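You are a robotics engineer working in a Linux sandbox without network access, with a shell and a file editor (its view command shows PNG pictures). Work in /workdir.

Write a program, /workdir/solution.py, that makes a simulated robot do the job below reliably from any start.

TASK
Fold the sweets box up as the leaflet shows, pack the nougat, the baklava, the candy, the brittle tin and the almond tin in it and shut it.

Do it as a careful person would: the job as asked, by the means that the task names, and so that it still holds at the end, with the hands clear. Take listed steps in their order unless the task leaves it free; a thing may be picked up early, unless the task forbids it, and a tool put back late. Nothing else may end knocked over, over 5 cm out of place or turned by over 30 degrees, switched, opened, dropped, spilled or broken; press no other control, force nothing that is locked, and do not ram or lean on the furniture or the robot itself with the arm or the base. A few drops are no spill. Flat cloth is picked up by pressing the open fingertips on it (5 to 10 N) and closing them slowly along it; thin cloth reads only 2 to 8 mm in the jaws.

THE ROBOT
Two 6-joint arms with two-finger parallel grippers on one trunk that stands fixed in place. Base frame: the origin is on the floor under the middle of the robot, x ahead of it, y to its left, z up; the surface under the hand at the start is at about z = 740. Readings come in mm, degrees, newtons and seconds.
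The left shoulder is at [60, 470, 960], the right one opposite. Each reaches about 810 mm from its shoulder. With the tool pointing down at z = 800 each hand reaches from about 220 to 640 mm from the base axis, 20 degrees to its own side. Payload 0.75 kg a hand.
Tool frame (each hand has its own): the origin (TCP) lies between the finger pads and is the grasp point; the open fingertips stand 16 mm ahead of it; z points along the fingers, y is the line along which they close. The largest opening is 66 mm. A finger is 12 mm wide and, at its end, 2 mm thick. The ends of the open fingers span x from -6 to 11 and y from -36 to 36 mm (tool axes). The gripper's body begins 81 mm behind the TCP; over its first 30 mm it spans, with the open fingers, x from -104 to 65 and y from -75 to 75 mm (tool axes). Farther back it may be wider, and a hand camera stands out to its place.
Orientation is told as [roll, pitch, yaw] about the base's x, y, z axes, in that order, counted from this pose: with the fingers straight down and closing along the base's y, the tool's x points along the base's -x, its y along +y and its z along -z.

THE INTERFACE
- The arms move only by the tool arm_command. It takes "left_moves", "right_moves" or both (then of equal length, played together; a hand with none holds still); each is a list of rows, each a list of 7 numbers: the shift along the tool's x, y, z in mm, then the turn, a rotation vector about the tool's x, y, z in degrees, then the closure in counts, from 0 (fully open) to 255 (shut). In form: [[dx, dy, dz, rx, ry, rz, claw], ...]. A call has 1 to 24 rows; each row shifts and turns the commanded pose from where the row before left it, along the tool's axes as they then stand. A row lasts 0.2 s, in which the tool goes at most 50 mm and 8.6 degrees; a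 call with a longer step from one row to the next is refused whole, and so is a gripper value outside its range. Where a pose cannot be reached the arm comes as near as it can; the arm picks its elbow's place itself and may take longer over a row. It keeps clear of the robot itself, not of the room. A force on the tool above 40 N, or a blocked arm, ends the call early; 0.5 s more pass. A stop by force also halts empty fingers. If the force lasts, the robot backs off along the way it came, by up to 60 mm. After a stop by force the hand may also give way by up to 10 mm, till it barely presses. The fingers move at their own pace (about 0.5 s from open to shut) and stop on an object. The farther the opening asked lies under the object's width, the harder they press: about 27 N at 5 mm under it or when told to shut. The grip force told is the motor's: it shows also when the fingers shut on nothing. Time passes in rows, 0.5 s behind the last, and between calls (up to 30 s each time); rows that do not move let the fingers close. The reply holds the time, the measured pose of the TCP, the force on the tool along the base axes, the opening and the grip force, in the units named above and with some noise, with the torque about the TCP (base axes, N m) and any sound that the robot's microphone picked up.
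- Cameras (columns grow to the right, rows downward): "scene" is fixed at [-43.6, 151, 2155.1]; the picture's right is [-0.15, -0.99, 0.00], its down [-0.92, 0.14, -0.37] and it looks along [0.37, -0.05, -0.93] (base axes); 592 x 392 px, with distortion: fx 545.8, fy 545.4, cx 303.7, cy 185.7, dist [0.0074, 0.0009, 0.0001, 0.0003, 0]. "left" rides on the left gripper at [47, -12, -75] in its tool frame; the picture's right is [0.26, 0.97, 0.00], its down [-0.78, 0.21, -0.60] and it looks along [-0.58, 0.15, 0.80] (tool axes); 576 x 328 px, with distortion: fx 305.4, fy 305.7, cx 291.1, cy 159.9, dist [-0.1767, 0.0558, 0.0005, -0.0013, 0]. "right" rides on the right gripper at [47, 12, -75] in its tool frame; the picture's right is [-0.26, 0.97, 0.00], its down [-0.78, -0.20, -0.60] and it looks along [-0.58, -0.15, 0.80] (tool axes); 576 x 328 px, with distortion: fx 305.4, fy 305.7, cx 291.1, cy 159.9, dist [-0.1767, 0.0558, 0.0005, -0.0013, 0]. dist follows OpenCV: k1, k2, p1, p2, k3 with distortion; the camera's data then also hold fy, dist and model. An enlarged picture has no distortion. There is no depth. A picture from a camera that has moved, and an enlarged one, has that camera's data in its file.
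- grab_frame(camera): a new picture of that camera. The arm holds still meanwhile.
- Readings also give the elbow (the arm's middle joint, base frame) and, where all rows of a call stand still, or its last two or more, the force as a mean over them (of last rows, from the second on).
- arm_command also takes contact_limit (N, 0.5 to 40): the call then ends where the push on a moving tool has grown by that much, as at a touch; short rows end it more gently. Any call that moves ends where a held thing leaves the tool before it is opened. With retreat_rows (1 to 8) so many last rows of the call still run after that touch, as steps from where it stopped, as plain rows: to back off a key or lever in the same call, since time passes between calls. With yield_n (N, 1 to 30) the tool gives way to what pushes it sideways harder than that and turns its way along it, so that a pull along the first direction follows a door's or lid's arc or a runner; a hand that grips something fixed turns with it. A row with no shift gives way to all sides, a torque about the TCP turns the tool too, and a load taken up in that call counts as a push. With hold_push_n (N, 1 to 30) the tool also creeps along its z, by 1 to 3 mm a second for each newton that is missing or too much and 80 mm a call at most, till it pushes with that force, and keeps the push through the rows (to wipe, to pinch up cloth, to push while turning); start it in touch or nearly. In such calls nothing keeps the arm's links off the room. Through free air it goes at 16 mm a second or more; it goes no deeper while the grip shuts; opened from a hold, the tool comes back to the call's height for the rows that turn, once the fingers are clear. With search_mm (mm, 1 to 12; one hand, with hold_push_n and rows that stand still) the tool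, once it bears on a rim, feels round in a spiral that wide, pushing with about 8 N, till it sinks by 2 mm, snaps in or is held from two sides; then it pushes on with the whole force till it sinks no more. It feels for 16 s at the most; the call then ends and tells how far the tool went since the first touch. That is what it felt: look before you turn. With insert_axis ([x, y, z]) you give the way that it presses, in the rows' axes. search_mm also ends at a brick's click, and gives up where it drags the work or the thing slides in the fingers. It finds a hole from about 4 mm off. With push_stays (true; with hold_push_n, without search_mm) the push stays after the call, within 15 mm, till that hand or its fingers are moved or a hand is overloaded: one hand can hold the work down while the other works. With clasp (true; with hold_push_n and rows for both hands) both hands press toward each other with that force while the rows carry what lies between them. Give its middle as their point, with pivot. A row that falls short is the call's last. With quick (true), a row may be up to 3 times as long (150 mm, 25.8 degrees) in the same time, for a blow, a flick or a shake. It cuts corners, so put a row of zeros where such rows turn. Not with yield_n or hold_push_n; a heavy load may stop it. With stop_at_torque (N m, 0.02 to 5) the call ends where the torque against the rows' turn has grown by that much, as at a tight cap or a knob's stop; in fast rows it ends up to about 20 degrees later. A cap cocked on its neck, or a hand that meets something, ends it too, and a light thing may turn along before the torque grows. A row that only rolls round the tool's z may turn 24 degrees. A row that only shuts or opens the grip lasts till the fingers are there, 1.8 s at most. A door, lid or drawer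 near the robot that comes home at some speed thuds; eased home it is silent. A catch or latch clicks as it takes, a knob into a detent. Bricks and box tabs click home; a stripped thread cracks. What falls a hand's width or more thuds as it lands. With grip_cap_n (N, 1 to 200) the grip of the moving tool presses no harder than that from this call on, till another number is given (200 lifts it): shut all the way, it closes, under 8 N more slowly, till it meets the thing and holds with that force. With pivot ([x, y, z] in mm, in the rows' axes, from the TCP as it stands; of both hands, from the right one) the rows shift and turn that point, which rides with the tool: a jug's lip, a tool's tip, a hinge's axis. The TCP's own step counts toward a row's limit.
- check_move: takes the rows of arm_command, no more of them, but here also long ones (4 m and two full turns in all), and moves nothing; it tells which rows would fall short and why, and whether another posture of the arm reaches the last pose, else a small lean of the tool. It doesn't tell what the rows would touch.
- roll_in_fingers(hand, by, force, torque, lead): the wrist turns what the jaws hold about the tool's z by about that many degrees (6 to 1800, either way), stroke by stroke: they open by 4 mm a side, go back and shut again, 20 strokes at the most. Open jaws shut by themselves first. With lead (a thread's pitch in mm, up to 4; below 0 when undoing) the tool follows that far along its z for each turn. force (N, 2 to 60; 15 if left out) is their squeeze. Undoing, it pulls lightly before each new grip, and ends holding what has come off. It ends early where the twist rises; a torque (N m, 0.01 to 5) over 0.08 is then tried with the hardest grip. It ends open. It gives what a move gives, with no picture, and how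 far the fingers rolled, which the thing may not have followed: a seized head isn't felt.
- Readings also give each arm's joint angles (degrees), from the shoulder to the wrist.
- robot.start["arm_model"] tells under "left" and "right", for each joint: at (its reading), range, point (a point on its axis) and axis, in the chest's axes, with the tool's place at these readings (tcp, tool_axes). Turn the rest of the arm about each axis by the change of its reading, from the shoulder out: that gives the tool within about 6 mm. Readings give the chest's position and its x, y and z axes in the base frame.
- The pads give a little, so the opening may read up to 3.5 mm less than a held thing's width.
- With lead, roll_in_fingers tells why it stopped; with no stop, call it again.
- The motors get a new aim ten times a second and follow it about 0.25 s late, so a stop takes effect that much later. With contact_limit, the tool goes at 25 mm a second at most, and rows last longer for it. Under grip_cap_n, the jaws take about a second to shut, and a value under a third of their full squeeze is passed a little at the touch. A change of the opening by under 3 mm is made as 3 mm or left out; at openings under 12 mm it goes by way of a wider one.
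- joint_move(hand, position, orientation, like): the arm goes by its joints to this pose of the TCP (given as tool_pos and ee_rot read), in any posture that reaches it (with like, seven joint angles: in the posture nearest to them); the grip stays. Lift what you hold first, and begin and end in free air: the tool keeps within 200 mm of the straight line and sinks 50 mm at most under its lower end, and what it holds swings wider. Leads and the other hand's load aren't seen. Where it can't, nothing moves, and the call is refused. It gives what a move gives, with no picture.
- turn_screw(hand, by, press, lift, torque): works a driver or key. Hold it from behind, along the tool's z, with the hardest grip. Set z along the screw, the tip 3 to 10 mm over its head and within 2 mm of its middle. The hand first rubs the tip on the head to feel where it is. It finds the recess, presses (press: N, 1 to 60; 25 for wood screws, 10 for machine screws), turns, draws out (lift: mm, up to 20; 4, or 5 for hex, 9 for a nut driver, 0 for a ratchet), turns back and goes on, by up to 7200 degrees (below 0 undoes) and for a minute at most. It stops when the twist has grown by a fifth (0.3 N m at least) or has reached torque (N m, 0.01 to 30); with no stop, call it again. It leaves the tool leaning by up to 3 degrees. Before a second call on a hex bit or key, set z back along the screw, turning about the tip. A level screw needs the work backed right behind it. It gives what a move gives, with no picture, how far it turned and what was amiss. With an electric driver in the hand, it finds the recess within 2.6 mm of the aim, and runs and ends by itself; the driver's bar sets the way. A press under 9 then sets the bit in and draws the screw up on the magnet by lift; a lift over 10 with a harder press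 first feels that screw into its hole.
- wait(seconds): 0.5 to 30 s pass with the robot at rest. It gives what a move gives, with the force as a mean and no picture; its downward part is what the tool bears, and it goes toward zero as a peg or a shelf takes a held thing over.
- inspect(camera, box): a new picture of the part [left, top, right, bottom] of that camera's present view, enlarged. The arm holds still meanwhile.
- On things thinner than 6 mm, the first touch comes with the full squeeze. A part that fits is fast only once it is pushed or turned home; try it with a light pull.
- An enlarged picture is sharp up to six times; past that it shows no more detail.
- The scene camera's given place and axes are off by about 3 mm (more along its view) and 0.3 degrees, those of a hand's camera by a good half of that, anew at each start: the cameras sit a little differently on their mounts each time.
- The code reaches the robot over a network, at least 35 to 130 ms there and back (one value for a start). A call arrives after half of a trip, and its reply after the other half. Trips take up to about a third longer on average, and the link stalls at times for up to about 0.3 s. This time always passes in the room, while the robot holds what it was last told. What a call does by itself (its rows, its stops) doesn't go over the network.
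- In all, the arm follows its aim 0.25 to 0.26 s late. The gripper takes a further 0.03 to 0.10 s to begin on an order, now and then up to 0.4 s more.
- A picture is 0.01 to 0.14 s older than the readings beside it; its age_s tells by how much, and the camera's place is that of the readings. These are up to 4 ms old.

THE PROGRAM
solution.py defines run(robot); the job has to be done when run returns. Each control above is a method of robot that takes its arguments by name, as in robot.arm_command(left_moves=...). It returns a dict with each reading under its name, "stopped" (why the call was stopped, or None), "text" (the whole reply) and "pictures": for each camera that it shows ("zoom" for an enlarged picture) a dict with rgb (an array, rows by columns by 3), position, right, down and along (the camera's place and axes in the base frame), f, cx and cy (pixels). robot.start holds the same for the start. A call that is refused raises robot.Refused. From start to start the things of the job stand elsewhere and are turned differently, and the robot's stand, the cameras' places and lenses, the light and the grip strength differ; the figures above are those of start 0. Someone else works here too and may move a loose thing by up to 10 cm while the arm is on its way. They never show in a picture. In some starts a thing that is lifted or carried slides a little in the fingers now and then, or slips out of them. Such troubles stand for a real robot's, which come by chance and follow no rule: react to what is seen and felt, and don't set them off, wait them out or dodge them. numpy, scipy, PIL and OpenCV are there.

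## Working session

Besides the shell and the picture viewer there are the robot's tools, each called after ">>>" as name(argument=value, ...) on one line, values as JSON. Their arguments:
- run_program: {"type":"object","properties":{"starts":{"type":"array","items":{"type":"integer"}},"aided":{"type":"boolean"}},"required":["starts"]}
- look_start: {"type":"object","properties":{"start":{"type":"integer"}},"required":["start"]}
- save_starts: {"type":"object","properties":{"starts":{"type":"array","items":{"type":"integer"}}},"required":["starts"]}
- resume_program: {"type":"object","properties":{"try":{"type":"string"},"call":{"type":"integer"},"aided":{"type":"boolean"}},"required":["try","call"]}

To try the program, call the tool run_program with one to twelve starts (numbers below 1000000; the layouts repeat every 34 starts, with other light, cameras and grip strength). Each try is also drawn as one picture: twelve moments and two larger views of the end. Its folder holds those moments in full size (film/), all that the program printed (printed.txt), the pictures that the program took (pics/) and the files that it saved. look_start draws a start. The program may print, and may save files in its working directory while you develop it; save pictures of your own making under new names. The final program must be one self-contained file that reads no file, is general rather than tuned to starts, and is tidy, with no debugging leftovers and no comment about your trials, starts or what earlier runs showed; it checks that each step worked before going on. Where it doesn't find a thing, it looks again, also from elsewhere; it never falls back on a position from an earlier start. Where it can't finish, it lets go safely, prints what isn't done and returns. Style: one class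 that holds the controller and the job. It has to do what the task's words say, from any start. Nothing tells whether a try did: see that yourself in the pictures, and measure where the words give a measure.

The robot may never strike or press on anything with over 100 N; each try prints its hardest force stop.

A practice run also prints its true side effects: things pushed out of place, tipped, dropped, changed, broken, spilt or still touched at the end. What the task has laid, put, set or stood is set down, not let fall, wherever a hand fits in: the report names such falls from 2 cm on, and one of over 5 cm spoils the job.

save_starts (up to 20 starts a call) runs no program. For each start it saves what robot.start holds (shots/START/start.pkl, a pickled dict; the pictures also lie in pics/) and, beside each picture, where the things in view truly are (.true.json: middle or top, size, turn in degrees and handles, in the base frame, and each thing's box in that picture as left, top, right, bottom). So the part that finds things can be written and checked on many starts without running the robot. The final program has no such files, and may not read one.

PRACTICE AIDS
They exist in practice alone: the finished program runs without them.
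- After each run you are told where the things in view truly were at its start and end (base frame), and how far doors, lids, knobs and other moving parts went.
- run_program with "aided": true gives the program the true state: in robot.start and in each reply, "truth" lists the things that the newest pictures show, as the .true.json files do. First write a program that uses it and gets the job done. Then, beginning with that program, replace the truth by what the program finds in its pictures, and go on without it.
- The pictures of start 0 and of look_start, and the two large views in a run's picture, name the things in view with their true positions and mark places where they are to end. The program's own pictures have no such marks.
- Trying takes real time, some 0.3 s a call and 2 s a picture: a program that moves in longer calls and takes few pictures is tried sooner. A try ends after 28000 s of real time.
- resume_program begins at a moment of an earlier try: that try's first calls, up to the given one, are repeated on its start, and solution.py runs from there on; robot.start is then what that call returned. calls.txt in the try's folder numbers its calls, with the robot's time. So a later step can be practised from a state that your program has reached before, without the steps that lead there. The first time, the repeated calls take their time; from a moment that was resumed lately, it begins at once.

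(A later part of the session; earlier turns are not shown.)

```bash
cd /workdir && ls && ls dev && wc -l dev/*.py && cat mk.sh last.sh && cat dev/head.py
```

```text
dev
last.sh
mk.sh
old
pics
runs
shots
solution.py
start0
base.py
cal.pkl
ctl.py
dbg.py
e1.py
fit1.py
fit2.py
fit3.py
head.py
hm.py
job.py
kin.py
lg.py
main.py
mock.py
mont.py
off.py
piv.py
rect.py
rect2.py
see.py
sweets.py
t1.py
top.py
top2.py
tq.py
tq2.py
tq3.py
tr.py
    30 dev/base.py
   434 dev/ctl.py
    91 dev/dbg.py
     3 dev/e1.py
    66 dev/fit1.py
    33 dev/fit2.py
    34 dev/fit3.py
   276 dev/head.py
    15 dev/hm.py
   481 dev/job.py
    68 dev/kin.py
     7 dev/lg.py
   135 dev/main.py
    38 dev/mock.py
    13 dev/mont.py
     6 dev/off.py
    12 dev/piv.py
    18 dev/rect.py
    18 dev/rect2.py
    21 dev/see.py
    84 dev/sweets.py
    11 dev/t1.py
    17 dev/top.py
    13 dev/top2.py
    20 dev/tq.py
    32 dev/tq2.py
    22 dev/tq3.py
    10 dev/tr.py
  2008 total
#!/bin/bash
cd /workdir; (for f in head ctl see job sweets main dbg e1; do cat dev/$f.py; done) > solution.py; python3 -c "import ast;ast.parse(open('solution.py').read())"; python3 -m pyflakes solution.py 2>/dev/null | grep -v redefin
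#!/bin/bash
cd /workdir; n=$(ls runs | sed 's/_.*//' | sort | tail -1); for d in runs/${n}_*; do echo == $d; sed -E "s/ (${1:-zzz})[+-]?=[-0-9.]*//g" $d/o.txt | cut -c1-230; tail -5 $d/printed.txt; done; date
"""Fold a mailer box from its flat blank, pack five sweets in it and shut it.

Lengths are in mm, angles in degrees, forces in N.  The box frame has its origin
on the table under the middle of the floor panel, with y toward the lid.
"""
from collections import namedtuple
from contextlib import suppress
from functools import partial
from itertools import product

import cv2
import numpy as np
from scipy.ndimage import map_coordinates
from scipy.optimize import least_squares
from scipy.spatial.transform import Rotation

HANDS = ("left", "right")
SIDE = {"left": 1, "right": -1}
OTHER = {"left": "right", "right": "left"}
TABLE = 740.0
CARD = 3.0
UP = np.array([0.0, 0.0, 1.0])
GRID = np.arange(0.0, 1500.0, 5.0)

# The arms: links, joint senses and limits, servo stiffness, sag and friction.
SHOULDER = {h: np.array([60.0, 470.0 * SIDE[h], 960.0]) for h in HANDS}
SENSE = {"left": np.array([-1.0, 1, 1, -1, 1, -1]), "right": np.ones(6)}
UPPER_ARM, FOREARM, WRIST = np.array([59.55, 0.0, 300.0]), 300.0, 199.7
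FLANGE = np.array([[0.0, 0, 1], [0, 1, 0], [-1, 0, 0]])
DOWN = np.diag([-1.0, 1.0, -1.0])
JOINT_LOW = np.array([-170.0, -100, 14, -165, 10, -170])
JOINT_HIGH = np.array([170.0, 68, 170, 165, 122, 170])
SERVO = np.radians([80.0, 250, 210, 55, 110, 35])
SAG = np.array([0.0, 0.21, 0.07, 1.5, 1.5, 4.0])
PLAY = np.array([0.28, 0.70, 0.52, 0.05, 0.10, 0.30])
TIP = np.array([3.0, 0.0, 16.0])
OPEN = 66.0
BITE = 13.0

# A hand as balls (x, y, distance behind the fingertips, radius); a finger's y counts from its inner face.
FINGER = np.array([(k * x, y, h, r) for x, y, h, r in (
    (2.5, 1.7, 3, 2.3), (4.5, 3.3, 10, 3), (6.5, 5.6, 20, 4), (8.5, 8.4, 32, 5.5), (11.5, 11.6, 46, 7.3),
    (14.5, 15.3, 62, 9.5), (13, 16.5, 78, 12)) for k in (1, -1)])
BODY = np.array([(x, y, 101, 15) for x in (-9, 14) for y in range(-63, 64, 21)] + [
    (50, 12, 95, 16), (30, 12, 100, 12), (-97, 0, 131, 33), (-60, 0, 127, 30), (-9, 0, 131, 32),
    (0, 0, 175, 44), (0, 0, 216, 46)], float)
LOAD = np.array([(x, y, 3, 16) for x in (-12, 12) for y in (-16, 16)], float)

# The blank: for each panel its parent, a point and the axis of its crease, and its outline.
PANELS = {
    "floor": (None, None, None, [(84, -84), (84, 84), (-84, 84), (-84, -84)]),
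    "front": ("floor", (0, -84), (-1, 0), [(85, -134), (85, -84), (-85, -84), (-85, -134)]),
    "rim": ("front", (0, -134), (-1, 0), [(81, -141), (81, -134), (-81, -134), (-81, -141)]),
    "inner": ("rim", (0, -141), (-1, 0), [
        (-78.2, -189.8), (-64, -189.8), (-61.8, -193), (-30.8, -193), (-28.3, -189.8), (28.3, -189.8),
        (30.8, -193), (61.8, -193), (64, -189.8), (78.2, -189.8), (80.7, -141), (-80.7, -141)]),
    "back": ("floor", (0, 84), (1, 0), [(84, 84), (84, 134.3), (-84, 134.3), (-84, 84)]),
    "lid": ("back", (0, 134.3), (1, 0), [(80.3, 134.3), (80.3, 292.5), (-80.3, 292.5), (-80.3, 134.3)]),
    "flap": ("lid", (0, 292.5), (1, 0), [(74.7, 292.5), (63, 334.2), (-63, 334.2), (-74.7, 292.5)]),
}
for _s in (1, -1):
    for _name, _parent, _point, _axis, _outline in (
            ("side", "floor", (84, 0), (0, -_s), [(84, -81.6), (134, -81.6), (134, 81.6), (84, 81.6)]),
            ("front ear", ("side", _s), (0, -81), (-1, 0),
             [(87.5, -141.3), (122, -141.3), (131.8, -121.5), (131.8, -81.6), (87.5, -81.6)]),
            ("back ear", ("side", _s), (0, 81), (1, 0),
             [(87.5, 81.6), (131.8, 81.6), (131.8, 117.5), (122, 138), (87.5, 138)]),
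            ("wing", "lid", (79.5, 0), (0, -_s), [
                (80.3, 141), (87.6, 142.3), (96.6, 148.3), (103.5, 156), (113.2, 170.3), (121.3, 187),
                (121.3, 269.5), (80.3, 286)])):
        PANELS[_name, _s] = (_parent, (_point[0] * _s, _point[1]), _axis, [(x * _s, y) for x, y in _outline][::_s])

RIM = (0.0, -80.0, 53.5)

# The sweets: the hand on their side, their size, and their place in the box, in the order of packing.
Sweet = namedtuple("Sweet", "hand size round slot")
SWEETS = {
    "baklava": Sweet("left", (50, 42, 21), False, (-32, -42)),
    "nougat": Sweet("left", (55, 40, 20), False, (-31, 4)),
    "candy": Sweet("left", (56, 36, 20), False, (-31, 47)),
    "brittle tin": Sweet("right", (50, 50, 20), True, (35, -28)),
    "almond tin": Sweet("right", (50, 50, 20), True, (35, 32)),
}

# One moment of a fold: where the hand is, how it pushes and with which finger, and how the card then stands.
Step = namedtuple("Step", "pose opening force finger folds")


class Failed(Exception):
    """A step of the job could not be done."""


class Stopped(Failed):
    """The robot ended a move early."""


def turn(axis, angle):
    """Rotation about the x, y or z axis (0, 1, 2)."""
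    c, s = np.cos(np.radians(angle)), np.sin(np.radians(angle))
    i, j = (axis + 1) % 3, (axis + 2) % 3
    R = np.eye(3)
    R[i, i], R[i, j], R[j, i], R[j, j] = c, -s, s, c
    return R


def spin(vector):
    return cv2.Rodrigues(np.radians(np.asarray(vector, float)))[0]


def spin_of(R):
    return Rotation.from_matrix(R).as_rotvec(degrees=True)


def frame(R=None, p=(0, 0, 0)):
    M = np.eye(4)
    M[:3, :3], M[:3, 3] = np.eye(3) if R is None else R, p
    return M


def inverse(M):
    return frame(M[:3, :3].T, -M[:3, :3].T @ M[:3, 3])


def carry(M, points):
    return np.asarray(points, float) @ M[:3, :3].T + M[:3, 3]


def blend(A, B, t):
    R = A[:3, :3] @ spin(t * spin_of(A[:3, :3].T @ B[:3, :3]))
    return frame(R, A[:3, 3] + t * (B[:3, 3] - A[:3, 3]))


def unit(v):
    return np.asarray(v, float) / np.linalg.norm(v)


def wrap(angle):
    return (angle + 180) % 360 - 180


def lean(heading, tilt, roll=0.0):
    """Fingers leaning by tilt from straight down toward heading, rolled about themselves."""
    return turn(2, heading) @ turn(1, -tilt) @ DOWN @ turn(2, roll)


def axes(z, y):
    """Orientation whose fingers point along z and close as nearly along y as they can."""
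    z = unit(z)
    y = unit(y - z * np.dot(y, z))
    return np.c_[np.cross(y, z), y, z]


def sin(angle):
    return np.sin(np.radians(angle))


def cos(angle):
    return np.cos(np.radians(angle))


def title(panel):
    return panel if isinstance(panel, str) else f"{'right' if panel[1] > 0 else 'left'} {panel[0]}"


def on_table(place, height=0.0):
    return frame(turn(2, place[2]), (place[0], place[1], TABLE + height))


def arm_chain(hand, q):
    """Pose of the TCP, and each joint's axis and a point on it."""
    q = q * SENSE[hand]
    R1 = turn(2, q[0])
    R2 = R1 @ turn(1, q[1])
    R3 = R2 @ turn(1, q[2] - 90)
    R5 = R3 @ turn(0, q[3]) @ turn(1, q[4])
    elbow = SHOULDER[hand] + R2 @ UPPER_ARM
    wrist = elbow + FOREARM * R3[:, 0]
    axes = np.array([UP, R1[:, 1], R1[:, 1], R3[:, 0], R5[:, 1], R5[:, 0]]) * SENSE[hand][:, None]
    points = np.array([SHOULDER[hand], SHOULDER[hand], elbow, wrist, wrist, wrist])
    return frame(R5 @ turn(0, q[5]) @ FLANGE, wrist + WRIST * R5[:, 0]), axes, points


def arm_angles(hand, M):
    """Joint angles that put the TCP at M; out of reach, the elbow comes out straight."""
    R = M[:3, :3] @ FLANGE.T
    w = M[:3, 3] - WRIST * R[:, 0] - SHOULDER[hand]
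    upper, d = np.linalg.norm(UPPER_ARM), np.linalg.norm(w)
    crook = np.arctan2(UPPER_ARM[0], UPPER_ARM[2])
    at_shoulder = np.arccos(np.clip((upper ** 2 + d ** 2 - FOREARM ** 2) / (2 * upper * d), -1, 1))
    at_elbow = np.arccos(np.clip((upper ** 2 + FOREARM ** 2 - d ** 2) / (2 * upper * FOREARM), -1, 1))
    q = np.degrees([np.arctan2(w[1], w[0]), np.arccos(w[2] / d) - at_shoulder - crook, np.pi - at_elbow + crook])
    W = (turn(2, q[0]) @ turn(1, q[1] + q[2] - 90)).T @ R
    wrist = [np.arctan2(W[1, 0], -W[2, 0]), np.arccos(np.clip(W[0, 0], -1, 1)), np.arctan2(W[0, 1], W[0, 2])]
    return np.r_[q, np.degrees(wrist)] * SENSE[hand]


def joint_loads(hand, q, force):
    """Torques (N m) at the joints from the arm's weight, and from a force (x, y, z[, aside]) at the fingertips."""
    M, axes, points = arm_chain(hand, q)
    shoulder, elbow, wrist = points[1:4]
    masses = ((0.8, 0.6 * elbow + 0.4 * shoulder, 2), (0.32, 0.65 * elbow + 0.35 * wrist, 3),
              (0.41, 0.15 * elbow + 0.85 * wrist, 4), (0.12, wrist + 45 * M[:3, 2], 5),
              (0.45, carry(M, (-8, 0, -95)), 6))
    weight = np.zeros(6)
    for mass, at, joints in masses:
        weight[:joints] += (np.cross(at - points, -9.81e-3 * mass * UP) * axes).sum(1)[:joints]
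    at = carry(M, TIP + (0, sum(force[3:]), 0))
    return weight, (np.cross(at - points, force[:3]) * axes).sum(1) / 1000


def hand_balls(hand, M, opening, load=None):
    """Balls (centre, radius, distance behind the fingertips) that cover a hand at M, its load and its forearm."""
    finger = FINGER + (0, opening / 2, 0, 0)
    balls = np.r_[finger, finger * (1, -1, 1, 1), BODY * (1, -SIDE[hand], 1, 1), LOAD[:4 if load else 0]]
    elbow, wrist = arm_chain(hand, arm_angles(hand, M @ frame(p=-TIP)))[2][2:4]
    arm = np.c_[np.linspace(wrist, elbow, 7)[1:], np.full((6, 2), (36, 300))]
    return np.r_[np.c_[carry(M, balls[:, :3] * (1, 1, -1)), balls[:, 3], balls[:, 2]], arm]


def room_between(a, b):
    """Least gap between two sets of balls; near the fingertips a gap counts for more."""
    gap = np.linalg.norm(a[:, None, :3] - b[:, :3], axis=2) - a[:, 3:4] - b[:, 3]
    return (gap * np.maximum(1, 70 / (np.maximum(a[:, 4:], b[:, 4]) + 20))).min()


def panel_frames(folds):
    """For each panel, the map from the flat blank to the box frame."""
    frames = {}
    for name, (parent, point, axis, _) in PANELS.items():
        if parent is None:
            frames[name] = np.eye(4)
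        else:
            R, p = spin(np.r_[axis, 0] * folds.get(name, 0.0)), np.r_[point, CARD / 2]
            frames[name] = frames[parent] @ frame(R, p - R @ p)
    return frames


def cut_edges(spacing):
    """Points along the blank's outer cut edges, as (panel, point, outward normal)."""
    shapes = [np.float32(panel[3]) for panel in PANELS.values()]
    found = []
    for name, shape in zip(PANELS, shapes):
        for a, b in zip(shape, np.roll(shape, -1, 0)):
            length = np.linalg.norm(b - a)
            along, count = (b - a) / length, max(1, int(length / spacing))
            normal = np.array([along[1], -along[0]], float)
            for s in 2 + (np.arange(count) + 0.5) / count * (length - 4) if length > 8 else ():
                p = a + along * s
                if all(cv2.pointPolygonTest(other, tuple(p + 6 * normal), True) < -2 for other in shapes):
                    found.append((name, np.r_[p, CARD], np.r_[normal, 0]))
    return found


def project(picture, camera, points):
    """Pixels of points seen from the camera pose, and whether they fall inside the picture."""
    X = (np.asarray(points, float) - camera[:3, 3]) @ camera[:3, :3]
    depth = np.maximum(X[..., 2], 1e-3)
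    x, y = X[..., 0] / depth, X[..., 1] / depth
    r2 = np.minimum(x * x + y * y, 4)
    k1, k2, p1, p2, k3 = picture.get("dist", np.zeros(5))
    gain = 1 + r2 * (k1 + r2 * (k2 + r2 * k3))
    u = (x * gain + 2 * p1 * x * y + p2 * (r2 + 2 * x * x)) * picture["f"] + picture["cx"]
    v = (y * gain + 2 * p2 * x * y + p1 * (r2 + 2 * y * y)) * picture.get("fy", picture["f"]) + picture["cy"]
    rows, columns = picture["rgb"].shape[:2]
    return np.stack([u, v], -1), (X[..., 2] > 20) & (u > 2) & (u < columns - 3) & (v > 2) & (v < rows - 3)


def sample(image, pixels):
    return map_coordinates(image, [pixels[..., 1], pixels[..., 0]], order=1, mode="nearest")


def given_camera(picture):
    U, _, V = np.linalg.svd(np.c_[picture["right"], picture["down"], picture["along"]])
    return frame(U @ V, picture["position"])
```

```bash
cd /workdir && cat dev/ctl.py dev/see.py
```

```text
class BoxFolder:
    """The controller of both arms and the job that it does."""

    def __init__(self, robot):
        self.robot = robot
        self.reply = robot.start
        self.command = {h: self.read_pose(h) for h in HANDS}
        self.claw = {h: 0 for h in HANDS}
        self.mount = {h: inverse(self.read_pose(h)) @ given_camera(robot.start["pictures"][h]) for h in HANDS}
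        self.lenses = robot.start["pictures"]
        self.errors = {"left": np.zeros(18), "right": np.zeros(18), "scene": np.zeros(6)}
        self.bias = {h: np.zeros(6) for h in HANDS}
        self.goal = {h: self.pose(h) for h in HANDS}
        self.push = {h: np.zeros(3) for h in HANDS}
        self.adrift, self.heard = True, ""
        self.place = np.zeros(3)
        self.folds = {name: 0.0 for name in PANELS}
        self.sweets = {}
        self.near_edge, self.far_edge = 320.0, 612.0
        self.edges = cut_edges(5)

    # ------------------------------------------------------------------ the arms

    def call(self, control, **arguments):
        reply = getattr(self.robot, control)(**arguments)
        if "left_tool_pos" in reply:
            self.reply = reply
        self.heard += str(reply.get("heard") or "")
        return reply

    def read_pose(self, hand):
        R = Rotation.from_euler("xyz", self.reply[hand + "_ee_rot"], degrees=True).as_matrix()
        return frame(R @ DOWN, self.reply[hand + "_tool_pos"])

    def motors(self, hand):
        return arm_angles(hand, self.read_pose(hand))

    def stand(self, hand, errors):
        """How the arm's foot truly stands against its drawing."""
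        R = spin(errors[9:12])
        return frame(R, SHOULDER[hand] - R @ SHOULDER[hand] + errors[6:9])

    def tcp_at(self, hand, q, errors):
        return self.stand(hand, errors) @ arm_chain(hand, q + errors[:6])[0]

    def pose(self, hand):
        """True pose of the point between the fingertips."""
        return self.tcp_at(hand, self.motors(hand), self.errors[hand]) @ frame(p=TIP)

    def solve(self, hand, M):
        """Motor angles that truly put the point between the fingertips at M."""
        errors = self.errors[hand]
        return arm_angles(hand, inverse(self.stand(hand, errors)) @ M @ frame(p=-TIP)) - errors[:6]

    def margin(self, hand, M):
        """Degrees that the nearest joint has left to its limit at M."""
        q = self.solve(hand, M)
        return min((q - JOINT_LOW).min(), (JOINT_HIGH - q).min())

    def aim_for(self, hand, q, sense, force):
        """Commanded pose under which the soft joints come to q while the fingertips push with force."""
        weight, load = joint_loads(hand, q, force)
        return arm_chain(hand, q - SAG * weight + PLAY * sense + load / SERVO + self.bias[hand])[0]

    def rows_along(self, hand, path):
        """Rows for a path of (true pose, opening, force), with sag and friction made up for."""
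        command, rows = self.command[hand], []
        q_before = self.solve(hand, self.goal[hand]) if np.any(path[0][2]) else self.motors(hand)
        sense = np.zeros(6)
        for M, opening, force in path:
            q = self.solve(hand, M)
            step = q - q_before
            if (q < JOINT_LOW - 4).any() or (q > JOINT_HIGH + 2).any() or abs(step).max() > 90:
                raise Failed(f"the {hand} hand cannot reach where it has to go")
            sense = np.where(abs(step) > 1e-6, np.clip(step / 0.05, -1, 1), sense)
            target = self.aim_for(hand, q, sense, force)
            D = inverse(command) @ target
            shift, rotation = D[:3, 3], spin_of(D[:3, :3])
            part = min(1.0, 49.5 / (np.linalg.norm(shift) + 1e-9), 8.55 / (np.linalg.norm(rotation) + 1e-9))
            rows.append([*(part * shift).tolist(), *(part * rotation).tolist(), round(255 * (1 - opening / OPEN))])
            command, q_before = command @ frame(spin(part * rotation), part * shift), q
        return rows

    def follow(self, grip=None, **paths):
        """Play the hands' paths together."""
        length = max(map(len, paths.values()))
        rows = {h: self.rows_along(h, path + path[-1:] * (length - len(path))) for h, path in paths.items()}
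        for first in range(0, length, 24):
            part = {h: rows[h][first:first + 24] for h in rows}
            reply = self.call("arm_command", **{h + "_moves": part[h] for h in part},
                              **({"grip_cap_n": grip} if grip else {}))
            self.claw.update({h: part[h][-1][6] for h in part})
            if reply["stopped"] or "out of reach" in reply["text"]:
                self.adrift = True
                for h in HANDS:
                    self.command[h] = self.aim_for(h, self.motors(h), np.zeros(6), (0, 0, 0))
                    self.goal[h], self.push[h] = self.pose(h), np.zeros(3)
                raise Stopped(reply["stopped"] or "a pose is out of reach")
            for h in part:
                for row in part[h]:
                    self.command[h] = self.command[h] @ frame(spin(row[3:6]), row[:3])
        for h, path in paths.items():
            self.goal[h], self.push[h] = path[-1][0], np.array(path[-1][2], float)

    def width(self, hand):
        return self.reply[hand + "_gripper_width"]

    def opening(self, hand):
        return OPEN * (1 - self.claw[hand] / 255)

    def line(self, hand, poses, step=20.0, opening=None, force=(0, 0, 0), start=None):
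        """A path through the poses in straight pieces, in rows of at most step mm."""
        path, A = [], self.goal[hand] if start is None else start
        opening = self.opening(hand) if opening is None else opening
        for B in poses:
            D = inverse(A) @ B
            count = int(max(np.linalg.norm(D[:3, 3]) / step, np.linalg.norm(spin_of(D[:3, :3])) / min(7, step))) + 1
            path += [(blend(A, B, (i + 1) / count), opening, force) for i in range(count)]
            A = B
        return path

    def move(self, hand, *poses, rest=0, grip=None, **how):
        path = self.line(hand, poses or [self.goal[hand]], **how)
        self.follow(grip, **{hand: path + path[-1:] * rest})

    def settle(self, hand, within=1.0, tries=3):
        """Work off what friction has left of the error, in free air."""
        for _ in range(tries):
            if np.linalg.norm(self.pose(hand)[:3, 3] - self.goal[hand][:3, 3]) < within:
                return
            miss = self.solve(hand, self.goal[hand]) - self.motors(hand)
            self.follow(**{hand: [(self.goal[hand], self.opening(hand), (0, 0, 0))]})
            left = self.solve(hand, self.goal[hand]) - self.motors(hand)
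            self.bias[hand] += np.clip(0.7 * left, -0.3, 0.3) * (abs(miss) > 0.03)

    def swing(self, hand, M, opening, floor):
        """A path to M by the joints, with the fingertips over floor except at its two ends."""
        A, path = self.goal[hand], []
        ends = [frame(p=UP * max(0, floor - X[2, 3])) @ X for X in (A, M)]
        q0, q1 = (self.solve(hand, X) for X in ends)
        poses = []
        for t in np.linspace(0, 1, 61):
            X = self.tcp_at(hand, q0 + t * (q1 - q0), self.errors[hand]) @ frame(p=TIP)
            poses.append(frame(p=UP * max(0, floor - X[2, 3])) @ X)
        poses = [A] + poses + [M]
        steps = [inverse(X) @ Y for X, Y in zip(poses, poses[1:])]
        cost = np.r_[0, np.cumsum([1e-6 + max(np.linalg.norm(D[:3, 3]) / 36, np.linalg.norm(spin_of(D[:3, :3])) / 7.5)
                                   for D in steps])]
        for s in np.linspace(0, cost[-1], int(cost[-1]) + 2)[1:]:
            i = min(np.searchsorted(cost, s) - 1, len(steps) - 1)
            X = blend(poses[i], poses[i + 1], (s - cost[i]) / (cost[i + 1] - cost[i]))
            path.append((X, opening, (0, 0, 0)))
        return path

    def route(self, hand, M, opening, lowest=90, load=None):
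        """The lowest swing to M that clears the box and the other hand, with the room that it leaves."""
        things, other = self.standing(self.folds) + self.lying(load), self.balls(OTHER[hand])
        best = (-np.inf, None)
        for floor in range(lowest, 320, 45):
            path = self.swing(hand, M, opening, TABLE + floor)
            if min(self.margin(hand, X) for X, _, _ in path) < -2:
                continue
            balls = [hand_balls(hand, X, max(opening, self.width(hand)), load) for X, _, _ in path[:-1] or path]
            room = min(min(self.room(b, things), room_between(b, other) - 10) for b in balls)
            if room > best[0] + 2:
                best = (room, path)
            if room > 16:
                break
        if best[1] is None:
            raise Failed(f"the {hand} hand has no way to where it has to go")
        return best

    def travel(self, hand, M, opening, **how):
        room, path = self.route(hand, M, opening, **how)
        if room < 5: print('tight route', hand, round(room, 1))  #dev
        self.follow(**{hand: path})

    def balls(self, hand):
        return hand_balls(hand, self.pose(hand), self.width(hand))

    def back_off(self, M, distance):
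        return frame(p=distance * unit(UP - M[:3, 2])) @ M

    def anchor(self):
        """Make the commanded poses known by small moves to poses given outright."""
        for hand in HANDS:
            M = frame(p=10 * UP) @ self.read_pose(hand)
            angles = Rotation.from_matrix(M[:3, :3] @ DOWN).as_euler("xyz", degrees=True)
            self.call("joint_move", hand=hand, position=M[:3, 3].tolist(), orientation=angles.tolist(),
                      like=self.reply[hand + "_joint angles"])
            self.command[hand], self.goal[hand] = M, self.pose(hand)
        self.adrift = False

    def lookout(self, hand):
        """Where a hand waits, with its camera on the box."""
        return self.viewpoint(hand, carry(self.box(), (0, 45, 0)), 440, lean(-70 * SIDE[hand], 6))

    def step_aside(self):
        """Take both hands out to their sides."""
        self.follow(**{h: self.swing(h, frame(lean(-45 * SIDE[h], 0), (320, 370 * SIDE[h], 960)), OPEN, TABLE)
                       for h in HANDS})

    def withdraw(self):
        """Let go of whatever the hands touch and draw them back."""
        for hand in sorted(HANDS, key=lambda h: np.linalg.norm(self.push[h])):
            for _ in range(3):
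                M = self.pose(hand)
                if M[2, 3] > TABLE + 150 and not self.push[hand].any():
                    break
                try:
                    self.goal[hand], self.push[hand] = M, np.zeros(3)
                    self.move(hand, opening=min(OPEN, self.width(hand) + 8), grip=200, rest=1)
                    self.move(hand, M @ frame(p=(0, 0, -30)), self.back_off(M, 75), step=12)
                    break
                except Failed:
                    continue

    def stand_by(self):
        """Bring both hands to their lookouts."""
        routes = {h: self.route(h, self.lookout(h), OPEN)[0] for h in HANDS}
        for hand in sorted(HANDS, key=lambda h: -routes[h]):
            if np.linalg.norm((inverse(self.lookout(hand)) @ self.goal[hand] - np.eye(4)) * (90, 90, 90, 1)) > 25:
                self.travel(hand, self.back_off(self.lookout(hand), 10), self.opening(hand))
                self.move(hand, self.lookout(hand), opening=OPEN, grip=200, rest=1)
        if self.adrift:
            self.anchor()

    # ------------------------------------------------------------------ the cameras

    def view_of(self, name, picture):
        """A picture with the motor angles under which it was taken."""
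        view = dict(picture, name=name, rgb=np.asarray(picture["rgb"]), given=given_camera(picture))
        if name in HANDS:
            view["q"] = arm_angles(name, view["given"] @ inverse(self.mount[name]))
        colour = cv2.GaussianBlur(view["rgb"].astype(np.float32), (0, 0), 0.7)
        view["red"], view["blue"] = colour[..., 0], colour[..., 2]
        return view

    def look(self, name, box=None):
        if box is None:
            return self.view_of(name, self.call("grab_frame", camera=name)["pictures"][name])
        return self.view_of(name, self.call("inspect", camera=name, box=box)["pictures"]["zoom"])

    def camera(self, view, errors=None):
        """True pose of the camera of a view."""
        name = view["name"]
        errors = self.errors[name] if errors is None else errors
        seat = view["given"] if name == "scene" else self.tcp_at(name, view["q"], errors) @ self.mount[name]
        return seat @ frame(spin(errors[-3:]), errors[-6:-3])

    def box(self):
        return on_table(self.place)

    @staticmethod
    def card_and_table(view):
        """How much each pixel looks like pale card, and like the brown table."""
        ratio = view["blue"] / (view["red"] + 1)
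        return (np.clip((ratio - 0.58) * 8, 0, 1) * np.clip((view["red"] - 60) / 40, 0, 1),
                np.clip((0.68 - ratio) * 8, 0, 1) * np.clip((view["red"] - 30) / 25, 0, 1))

    def flat_edges(self):
        B = self.box()
        return carry(B, [e[1] for e in self.edges]), np.array([e[2] for e in self.edges]) @ B[:3, :3].T

    def find_rim(self, view, camera, points, normals, reach):
        """Where card meets table near the projected points: which were found, their pixels and normals."""
        pixels, seen = project(view, camera, points)
        tangent = project(view, camera, points + np.cross(normals, UP))[0] - pixels
        across = tangent[:, ::-1] * [-1, 1] / (np.linalg.norm(tangent, axis=1, keepdims=True) + 1e-9)
        across *= np.sign((across * (project(view, camera, points + normals)[0] - pixels)).sum(1))[:, None]
        offsets = np.arange(-reach - 3, reach + 3.1, 0.5)
        line = pixels[:, None] + offsets[:, None] * across[:, None]
        blue, red = sample(view["blue"], line), sample(view["red"], line)
        drop = blue[:, 4:-8] - blue[:, 8:-4]
        likely = (red[:, 12:] > 35) & (blue[:, 12:] < 0.72 * red[:, 12:]) & (blue[:, :-12] > 0.66 * red[:, :-12])
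        i, k = np.arange(len(points)), (drop * likely)[:, 1:-1].argmax(1) + 1
        a, b, c = drop[i, k - 1], drop[i, k], drop[i, k + 1]
        offset = offsets[6:-6][k] + 0.5 * np.clip(0.5 * (a - c) / np.minimum(a - 2 * b + c, -1e-3), -1, 1)
        found = seen & likely[i, k] & (b > 0.15 * blue[i, k])
        return found, (pixels + offset[:, None] * across)[found], across[found]

    def match_blank(self, view, spread):
        """Pixels of the flat blank's rim in a view whose camera may be turned by up to spread degrees."""
        points, normals = self.flat_edges()
        camera = self.camera(view)
        card, table = (cv2.GaussianBlur(m, (0, 0), 2) for m in self.card_and_table(view))
        pivot, grid = camera @ frame(p=(0, 0, 60)), np.linspace(-spread, spread, 2 * int(spread) + 1)

        def score(C):
            (inner, seen), (outer, _) = project(view, C, points - 4 * normals), project(view, C, points + 4 * normals)
            return (sample(card, inner) * sample(table, outer) * seen).sum()

        camera = max((pivot @ frame(spin((a, b, c))) @ inverse(pivot) @ camera
                      for a in grid for b in grid for c in grid[::2]), key=score)
        for reach in (12, 8, 5, 3, 3):
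            found, pixels, across = self.find_rim(view, camera, points, normals, reach)
            if found.sum() < 25:
                return None

            def misfit(x):
                at = project(view, camera @ frame(spin(x[3:]), x[:3]), points[found])[0]
                return np.r_[((at - pixels) * across).sum(1), x[:3] / 30, x[3:] / 5]

            fit = least_squares(misfit, np.zeros(6), loss="cauchy", f_scale=reach / 6)
            camera = camera @ frame(spin(fit.x[3:]), fit.x[:3])
        close = abs(fit.fun[:-6]) < 1.2
        if close.sum() < max(25, 0.6 * len(close)):
            return None
        return view, np.flatnonzero(found)[close], pixels[close], across[close]

    def adjust(self, matches):
        """Fit the blank's place and the errors of arms and cameras to all matched views."""
        arm = np.r_[1.0, 0.7, 0.7, 3, 1, 2.5, 3, 3, 3, 0.5, 0.5, 0.2, 1, 1, 2.5, 0.2, 0.2, 0.2]
        scale = np.r_[arm, arm, 3, 3, 5, 0.3, 0.3, 0.3, 300, 300, 300]
        place, rim = self.place.copy(), np.array([e[1] for e in self.edges])

        def unpack(x):
            x = x * scale
            return {"left": x[:18], "right": x[18:36], "scene": x[36:42]}, place + x[42:]

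        def misfit(x):
            errors, at = unpack(x)
            parts = [x]
            for view, index, pixels, across in matches:
                seen = project(view, self.camera(view, errors[view["name"]]), carry(on_table(at), rim[index]))[0]
                parts.append(((seen - pixels) * across).sum(1) / 1.5)
            return np.concatenate(parts)

        start = np.r_[self.errors["left"], self.errors["right"], self.errors["scene"], 0, 0, 0] / scale
        fit = least_squares(misfit, start, x_scale="jac", max_nfev=15)
        self.errors, self.place = unpack(fit.x)
        return 1.5 * np.sqrt(np.mean(fit.fun[len(start):] ** 2))

    def search_blank(self, views):
        """The blank's place from views of the table: the best match of its rim and its face."""
        cell = 4.0
        xs, ys = np.arange(-150, 1000, cell), np.arange(-600, 600, cell)
        ground = np.stack([*np.meshgrid(xs, ys, indexing="ij"), np.full((len(xs), len(ys)), TABLE + CARD)], -1)
        card, table = np.zeros((2,) + ground.shape[:2], np.float32)
        for view in views:
            pixels, seen = project(view, self.camera(view), ground)
            weight = seen * (1.0 if view["name"] == "scene" else 0.35)
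            for total, mask in zip((card, table), self.card_and_table(view)):
                total += sample(mask, pixels) * weight
        rim = np.array([e[1][:2] + 8 * e[2][:2] for e in self.edges])
        best, half = (-np.inf, None), 90
        for yaw in range(-180, 180, 3):
            R = turn(2, yaw)[:2, :2]
            face, ring = np.zeros((2, 2 * half + 1, 2 * half + 1), np.float32)
            for panel in PANELS.values():
                cv2.fillPoly(face, [np.int32(np.round(np.array(panel[3]) @ R.T / cell + half))[:, ::-1]], 1.0)
            for i, j in np.int32(np.round(rim @ R.T / cell + half)):
                cv2.circle(ring, (int(j), int(i)), 2, 1.0, -1)
            ring *= 1 - face
            score = (cv2.matchTemplate(card - 1.5 * table, face / face.sum(), cv2.TM_CCORR)
                     + cv2.matchTemplate(table - 0.5 * card, ring / ring.sum(), cv2.TM_CCORR))
            i, j = np.unravel_index(score.argmax(), score.shape)
            best = max(best, (score[i, j], (xs[i + half], ys[j + half], yaw)))
        return np.array(best[1], float), best[0]

    def viewpoint(self, hand, target, distance, R):
        """Pose of the fingertips with orientation R from which the camera faces target."""
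        mount = self.mount[hand]
        at = target - R @ mount[:3, :3] @ unit((0, -0.1, 1)) * distance
        return frame(R, at - R @ (mount[:3, 3] - TIP))

    def survey_poses(self, hand, count=6):
        """Poses that see much of the blank's rim and differ widely in every joint."""
        points, _ = self.flat_edges()
        picture = self.lenses[hand]
        free = cv2.erode(np.uint8(self.finger_mask(hand) == 0), np.ones((9, 9), np.uint8)).astype(np.float32)
        random, options = np.random.default_rng(0), []
        for _ in range(1500):
            R = lean(-60 * SIDE[hand] + random.uniform(-90, 90), random.uniform(0, 35), random.uniform(-180, 180))
            target = carry(self.box(), (random.uniform(-100, 100), random.uniform(-150, 280), 0))
            M = self.viewpoint(hand, target, random.uniform(220, 340), R)
            x, y, z = M[:3, 3]
            if z < TABLE + 75 or not 290 < x < 500 or y * SIDE[hand] < -60 or self.margin(hand, M) < 12:
                continue
            pixels, seen = project(picture, M @ frame(p=-TIP) @ self.mount[hand], points)
            options.append(((sample(free, pixels) * seen).sum(), self.solve(hand, M), M))
        options = sorted(options, key=lambda o: -o[0])[:max(count, len(options) // 2)]
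        chosen, scale = options[:1], np.array([15, 12, 20, 20, 20, 110])
        while len(chosen) < min(count, len(options)):
            chosen.append(max(options, key=lambda o: o[0] * min(np.linalg.norm((o[1] - c[1]) / scale) for c in chosen)))
        return [c[2] for c in sorted(chosen, key=lambda c: -c[1][5])]

    def finger_mask(self, hand):
        """Where the open fingers stand in a hand's picture."""
        return np.uint8(np.asarray(self.lenses[hand]["rgb"]).max(2) < 70)

    def calibrate(self):
        """Find the blank, then learn from views of it how arms and cameras truly stand."""
        views = [self.view_of(name, picture) for name, picture in self.lenses.items()]
        self.anchor()
        self.step_aside()
        views.append(self.look("scene"))
        self.place, score = self.search_blank(views)
        print("blank", self.place, score)  #dev
        matches = [m for m in [self.match_blank(views[-1], 0)] if m]
        if matches:
            self.adjust(matches)
        for hand in HANDS:
            for M in self.survey_poses(hand):
                path = self.swing(hand, M, OPEN, TABLE + 75)
                self.follow(**{hand: path + path[-1:] * 2})
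                known = sum(m[0]["name"] == hand for m in matches)
                views.append(self.look(hand))
                match = self.match_blank(views[-1], 6 if known < 2 else 2)
                if match:
                    matches.append(match)
                    misfit = self.adjust(matches)
            self.step_aside()
        print("calibrated", [m[0]["name"][0] for m in matches], round(misfit, 2), self.place)  #dev
        self.measure_table(views)

    def measure_table(self, views):
        """Map the bare table top, and find its near edge and how far it is clear beyond the blank."""
        ground = np.stack([*np.meshgrid(GRID, GRID - 750, indexing="ij"), np.full((len(GRID),) * 2, TABLE)], -1)
        bare = np.zeros(ground.shape[:2], np.uint8)
        for view in views:
            pixels, seen = project(view, self.camera(view), ground)
            bare |= seen & (sample(self.card_and_table(view)[1], pixels) > 0.8)
        for panel in PANELS.values():
            outline = carry(self.box(), np.c_[panel[3], np.zeros(len(panel[3]))])[:, :2] + (0, 750)
            cv2.fillPoly(bare, [np.int32(outline[:, ::-1] / GRID[1] + 0.5)], 2)
        self.bare = cv2.morphologyEx(np.uint8(bare > 0), cv2.MORPH_CLOSE, np.ones((3, 3), np.uint8))
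        beside = abs(GRID - 750) < 450
        top = ((bare == 1)[:, beside].sum(1) / (bare != 2)[:, beside].sum(1)) > 0.4
        clear = self.bare[:, abs(GRID - 740) < 200].mean(1) > 0.95
        middle = int(self.place[0] / GRID[1])
        self.near_edge = min(GRID[np.flatnonzero(~top[:middle])[-1] + 1], self.place[0] - 120)
        self.far_edge = max(GRID[middle + np.flatnonzero(~clear[middle:])[0]] - 5, self.place[0] + 140, 610)
        print("table", self.near_edge, self.far_edge); cv2.imwrite('bare.png', bare[::-1, ::-1] * 120)  #dev

    # ------------------------------------------------------------------ watching the box

    def close_up(self, name, points):
        """An enlarged picture of the part of a camera's view that holds the points."""
        picture = self.lenses[name]
        if name == "scene":
            camera = given_camera(picture)
        else:
            camera = self.pose(name) @ frame(p=-TIP) @ self.mount[name]
        size = np.array(picture["rgb"].shape[1::-1], float)
        pixels = np.clip(project(picture, camera, points)[0], 0, size)
        half = size / 2 * np.clip(((np.ptp(pixels, axis=0) + 24) / size).max(), 1 / 5, 0.98)
        middle = np.clip((pixels.min(0) + pixels.max(0)) / 2, half, size - half)
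        view = self.look(name, np.r_[middle - half, middle + half].astype(int).tolist())
        view["hands"] = {h: self.balls(h) for h in HANDS}
        return view

    def corners(self, folds):
        return np.vstack([carry(self.box() @ F, np.c_[PANELS[name][3], np.zeros(len(PANELS[name][3]))])
                          for name, F in panel_frames(folds).items()])
```

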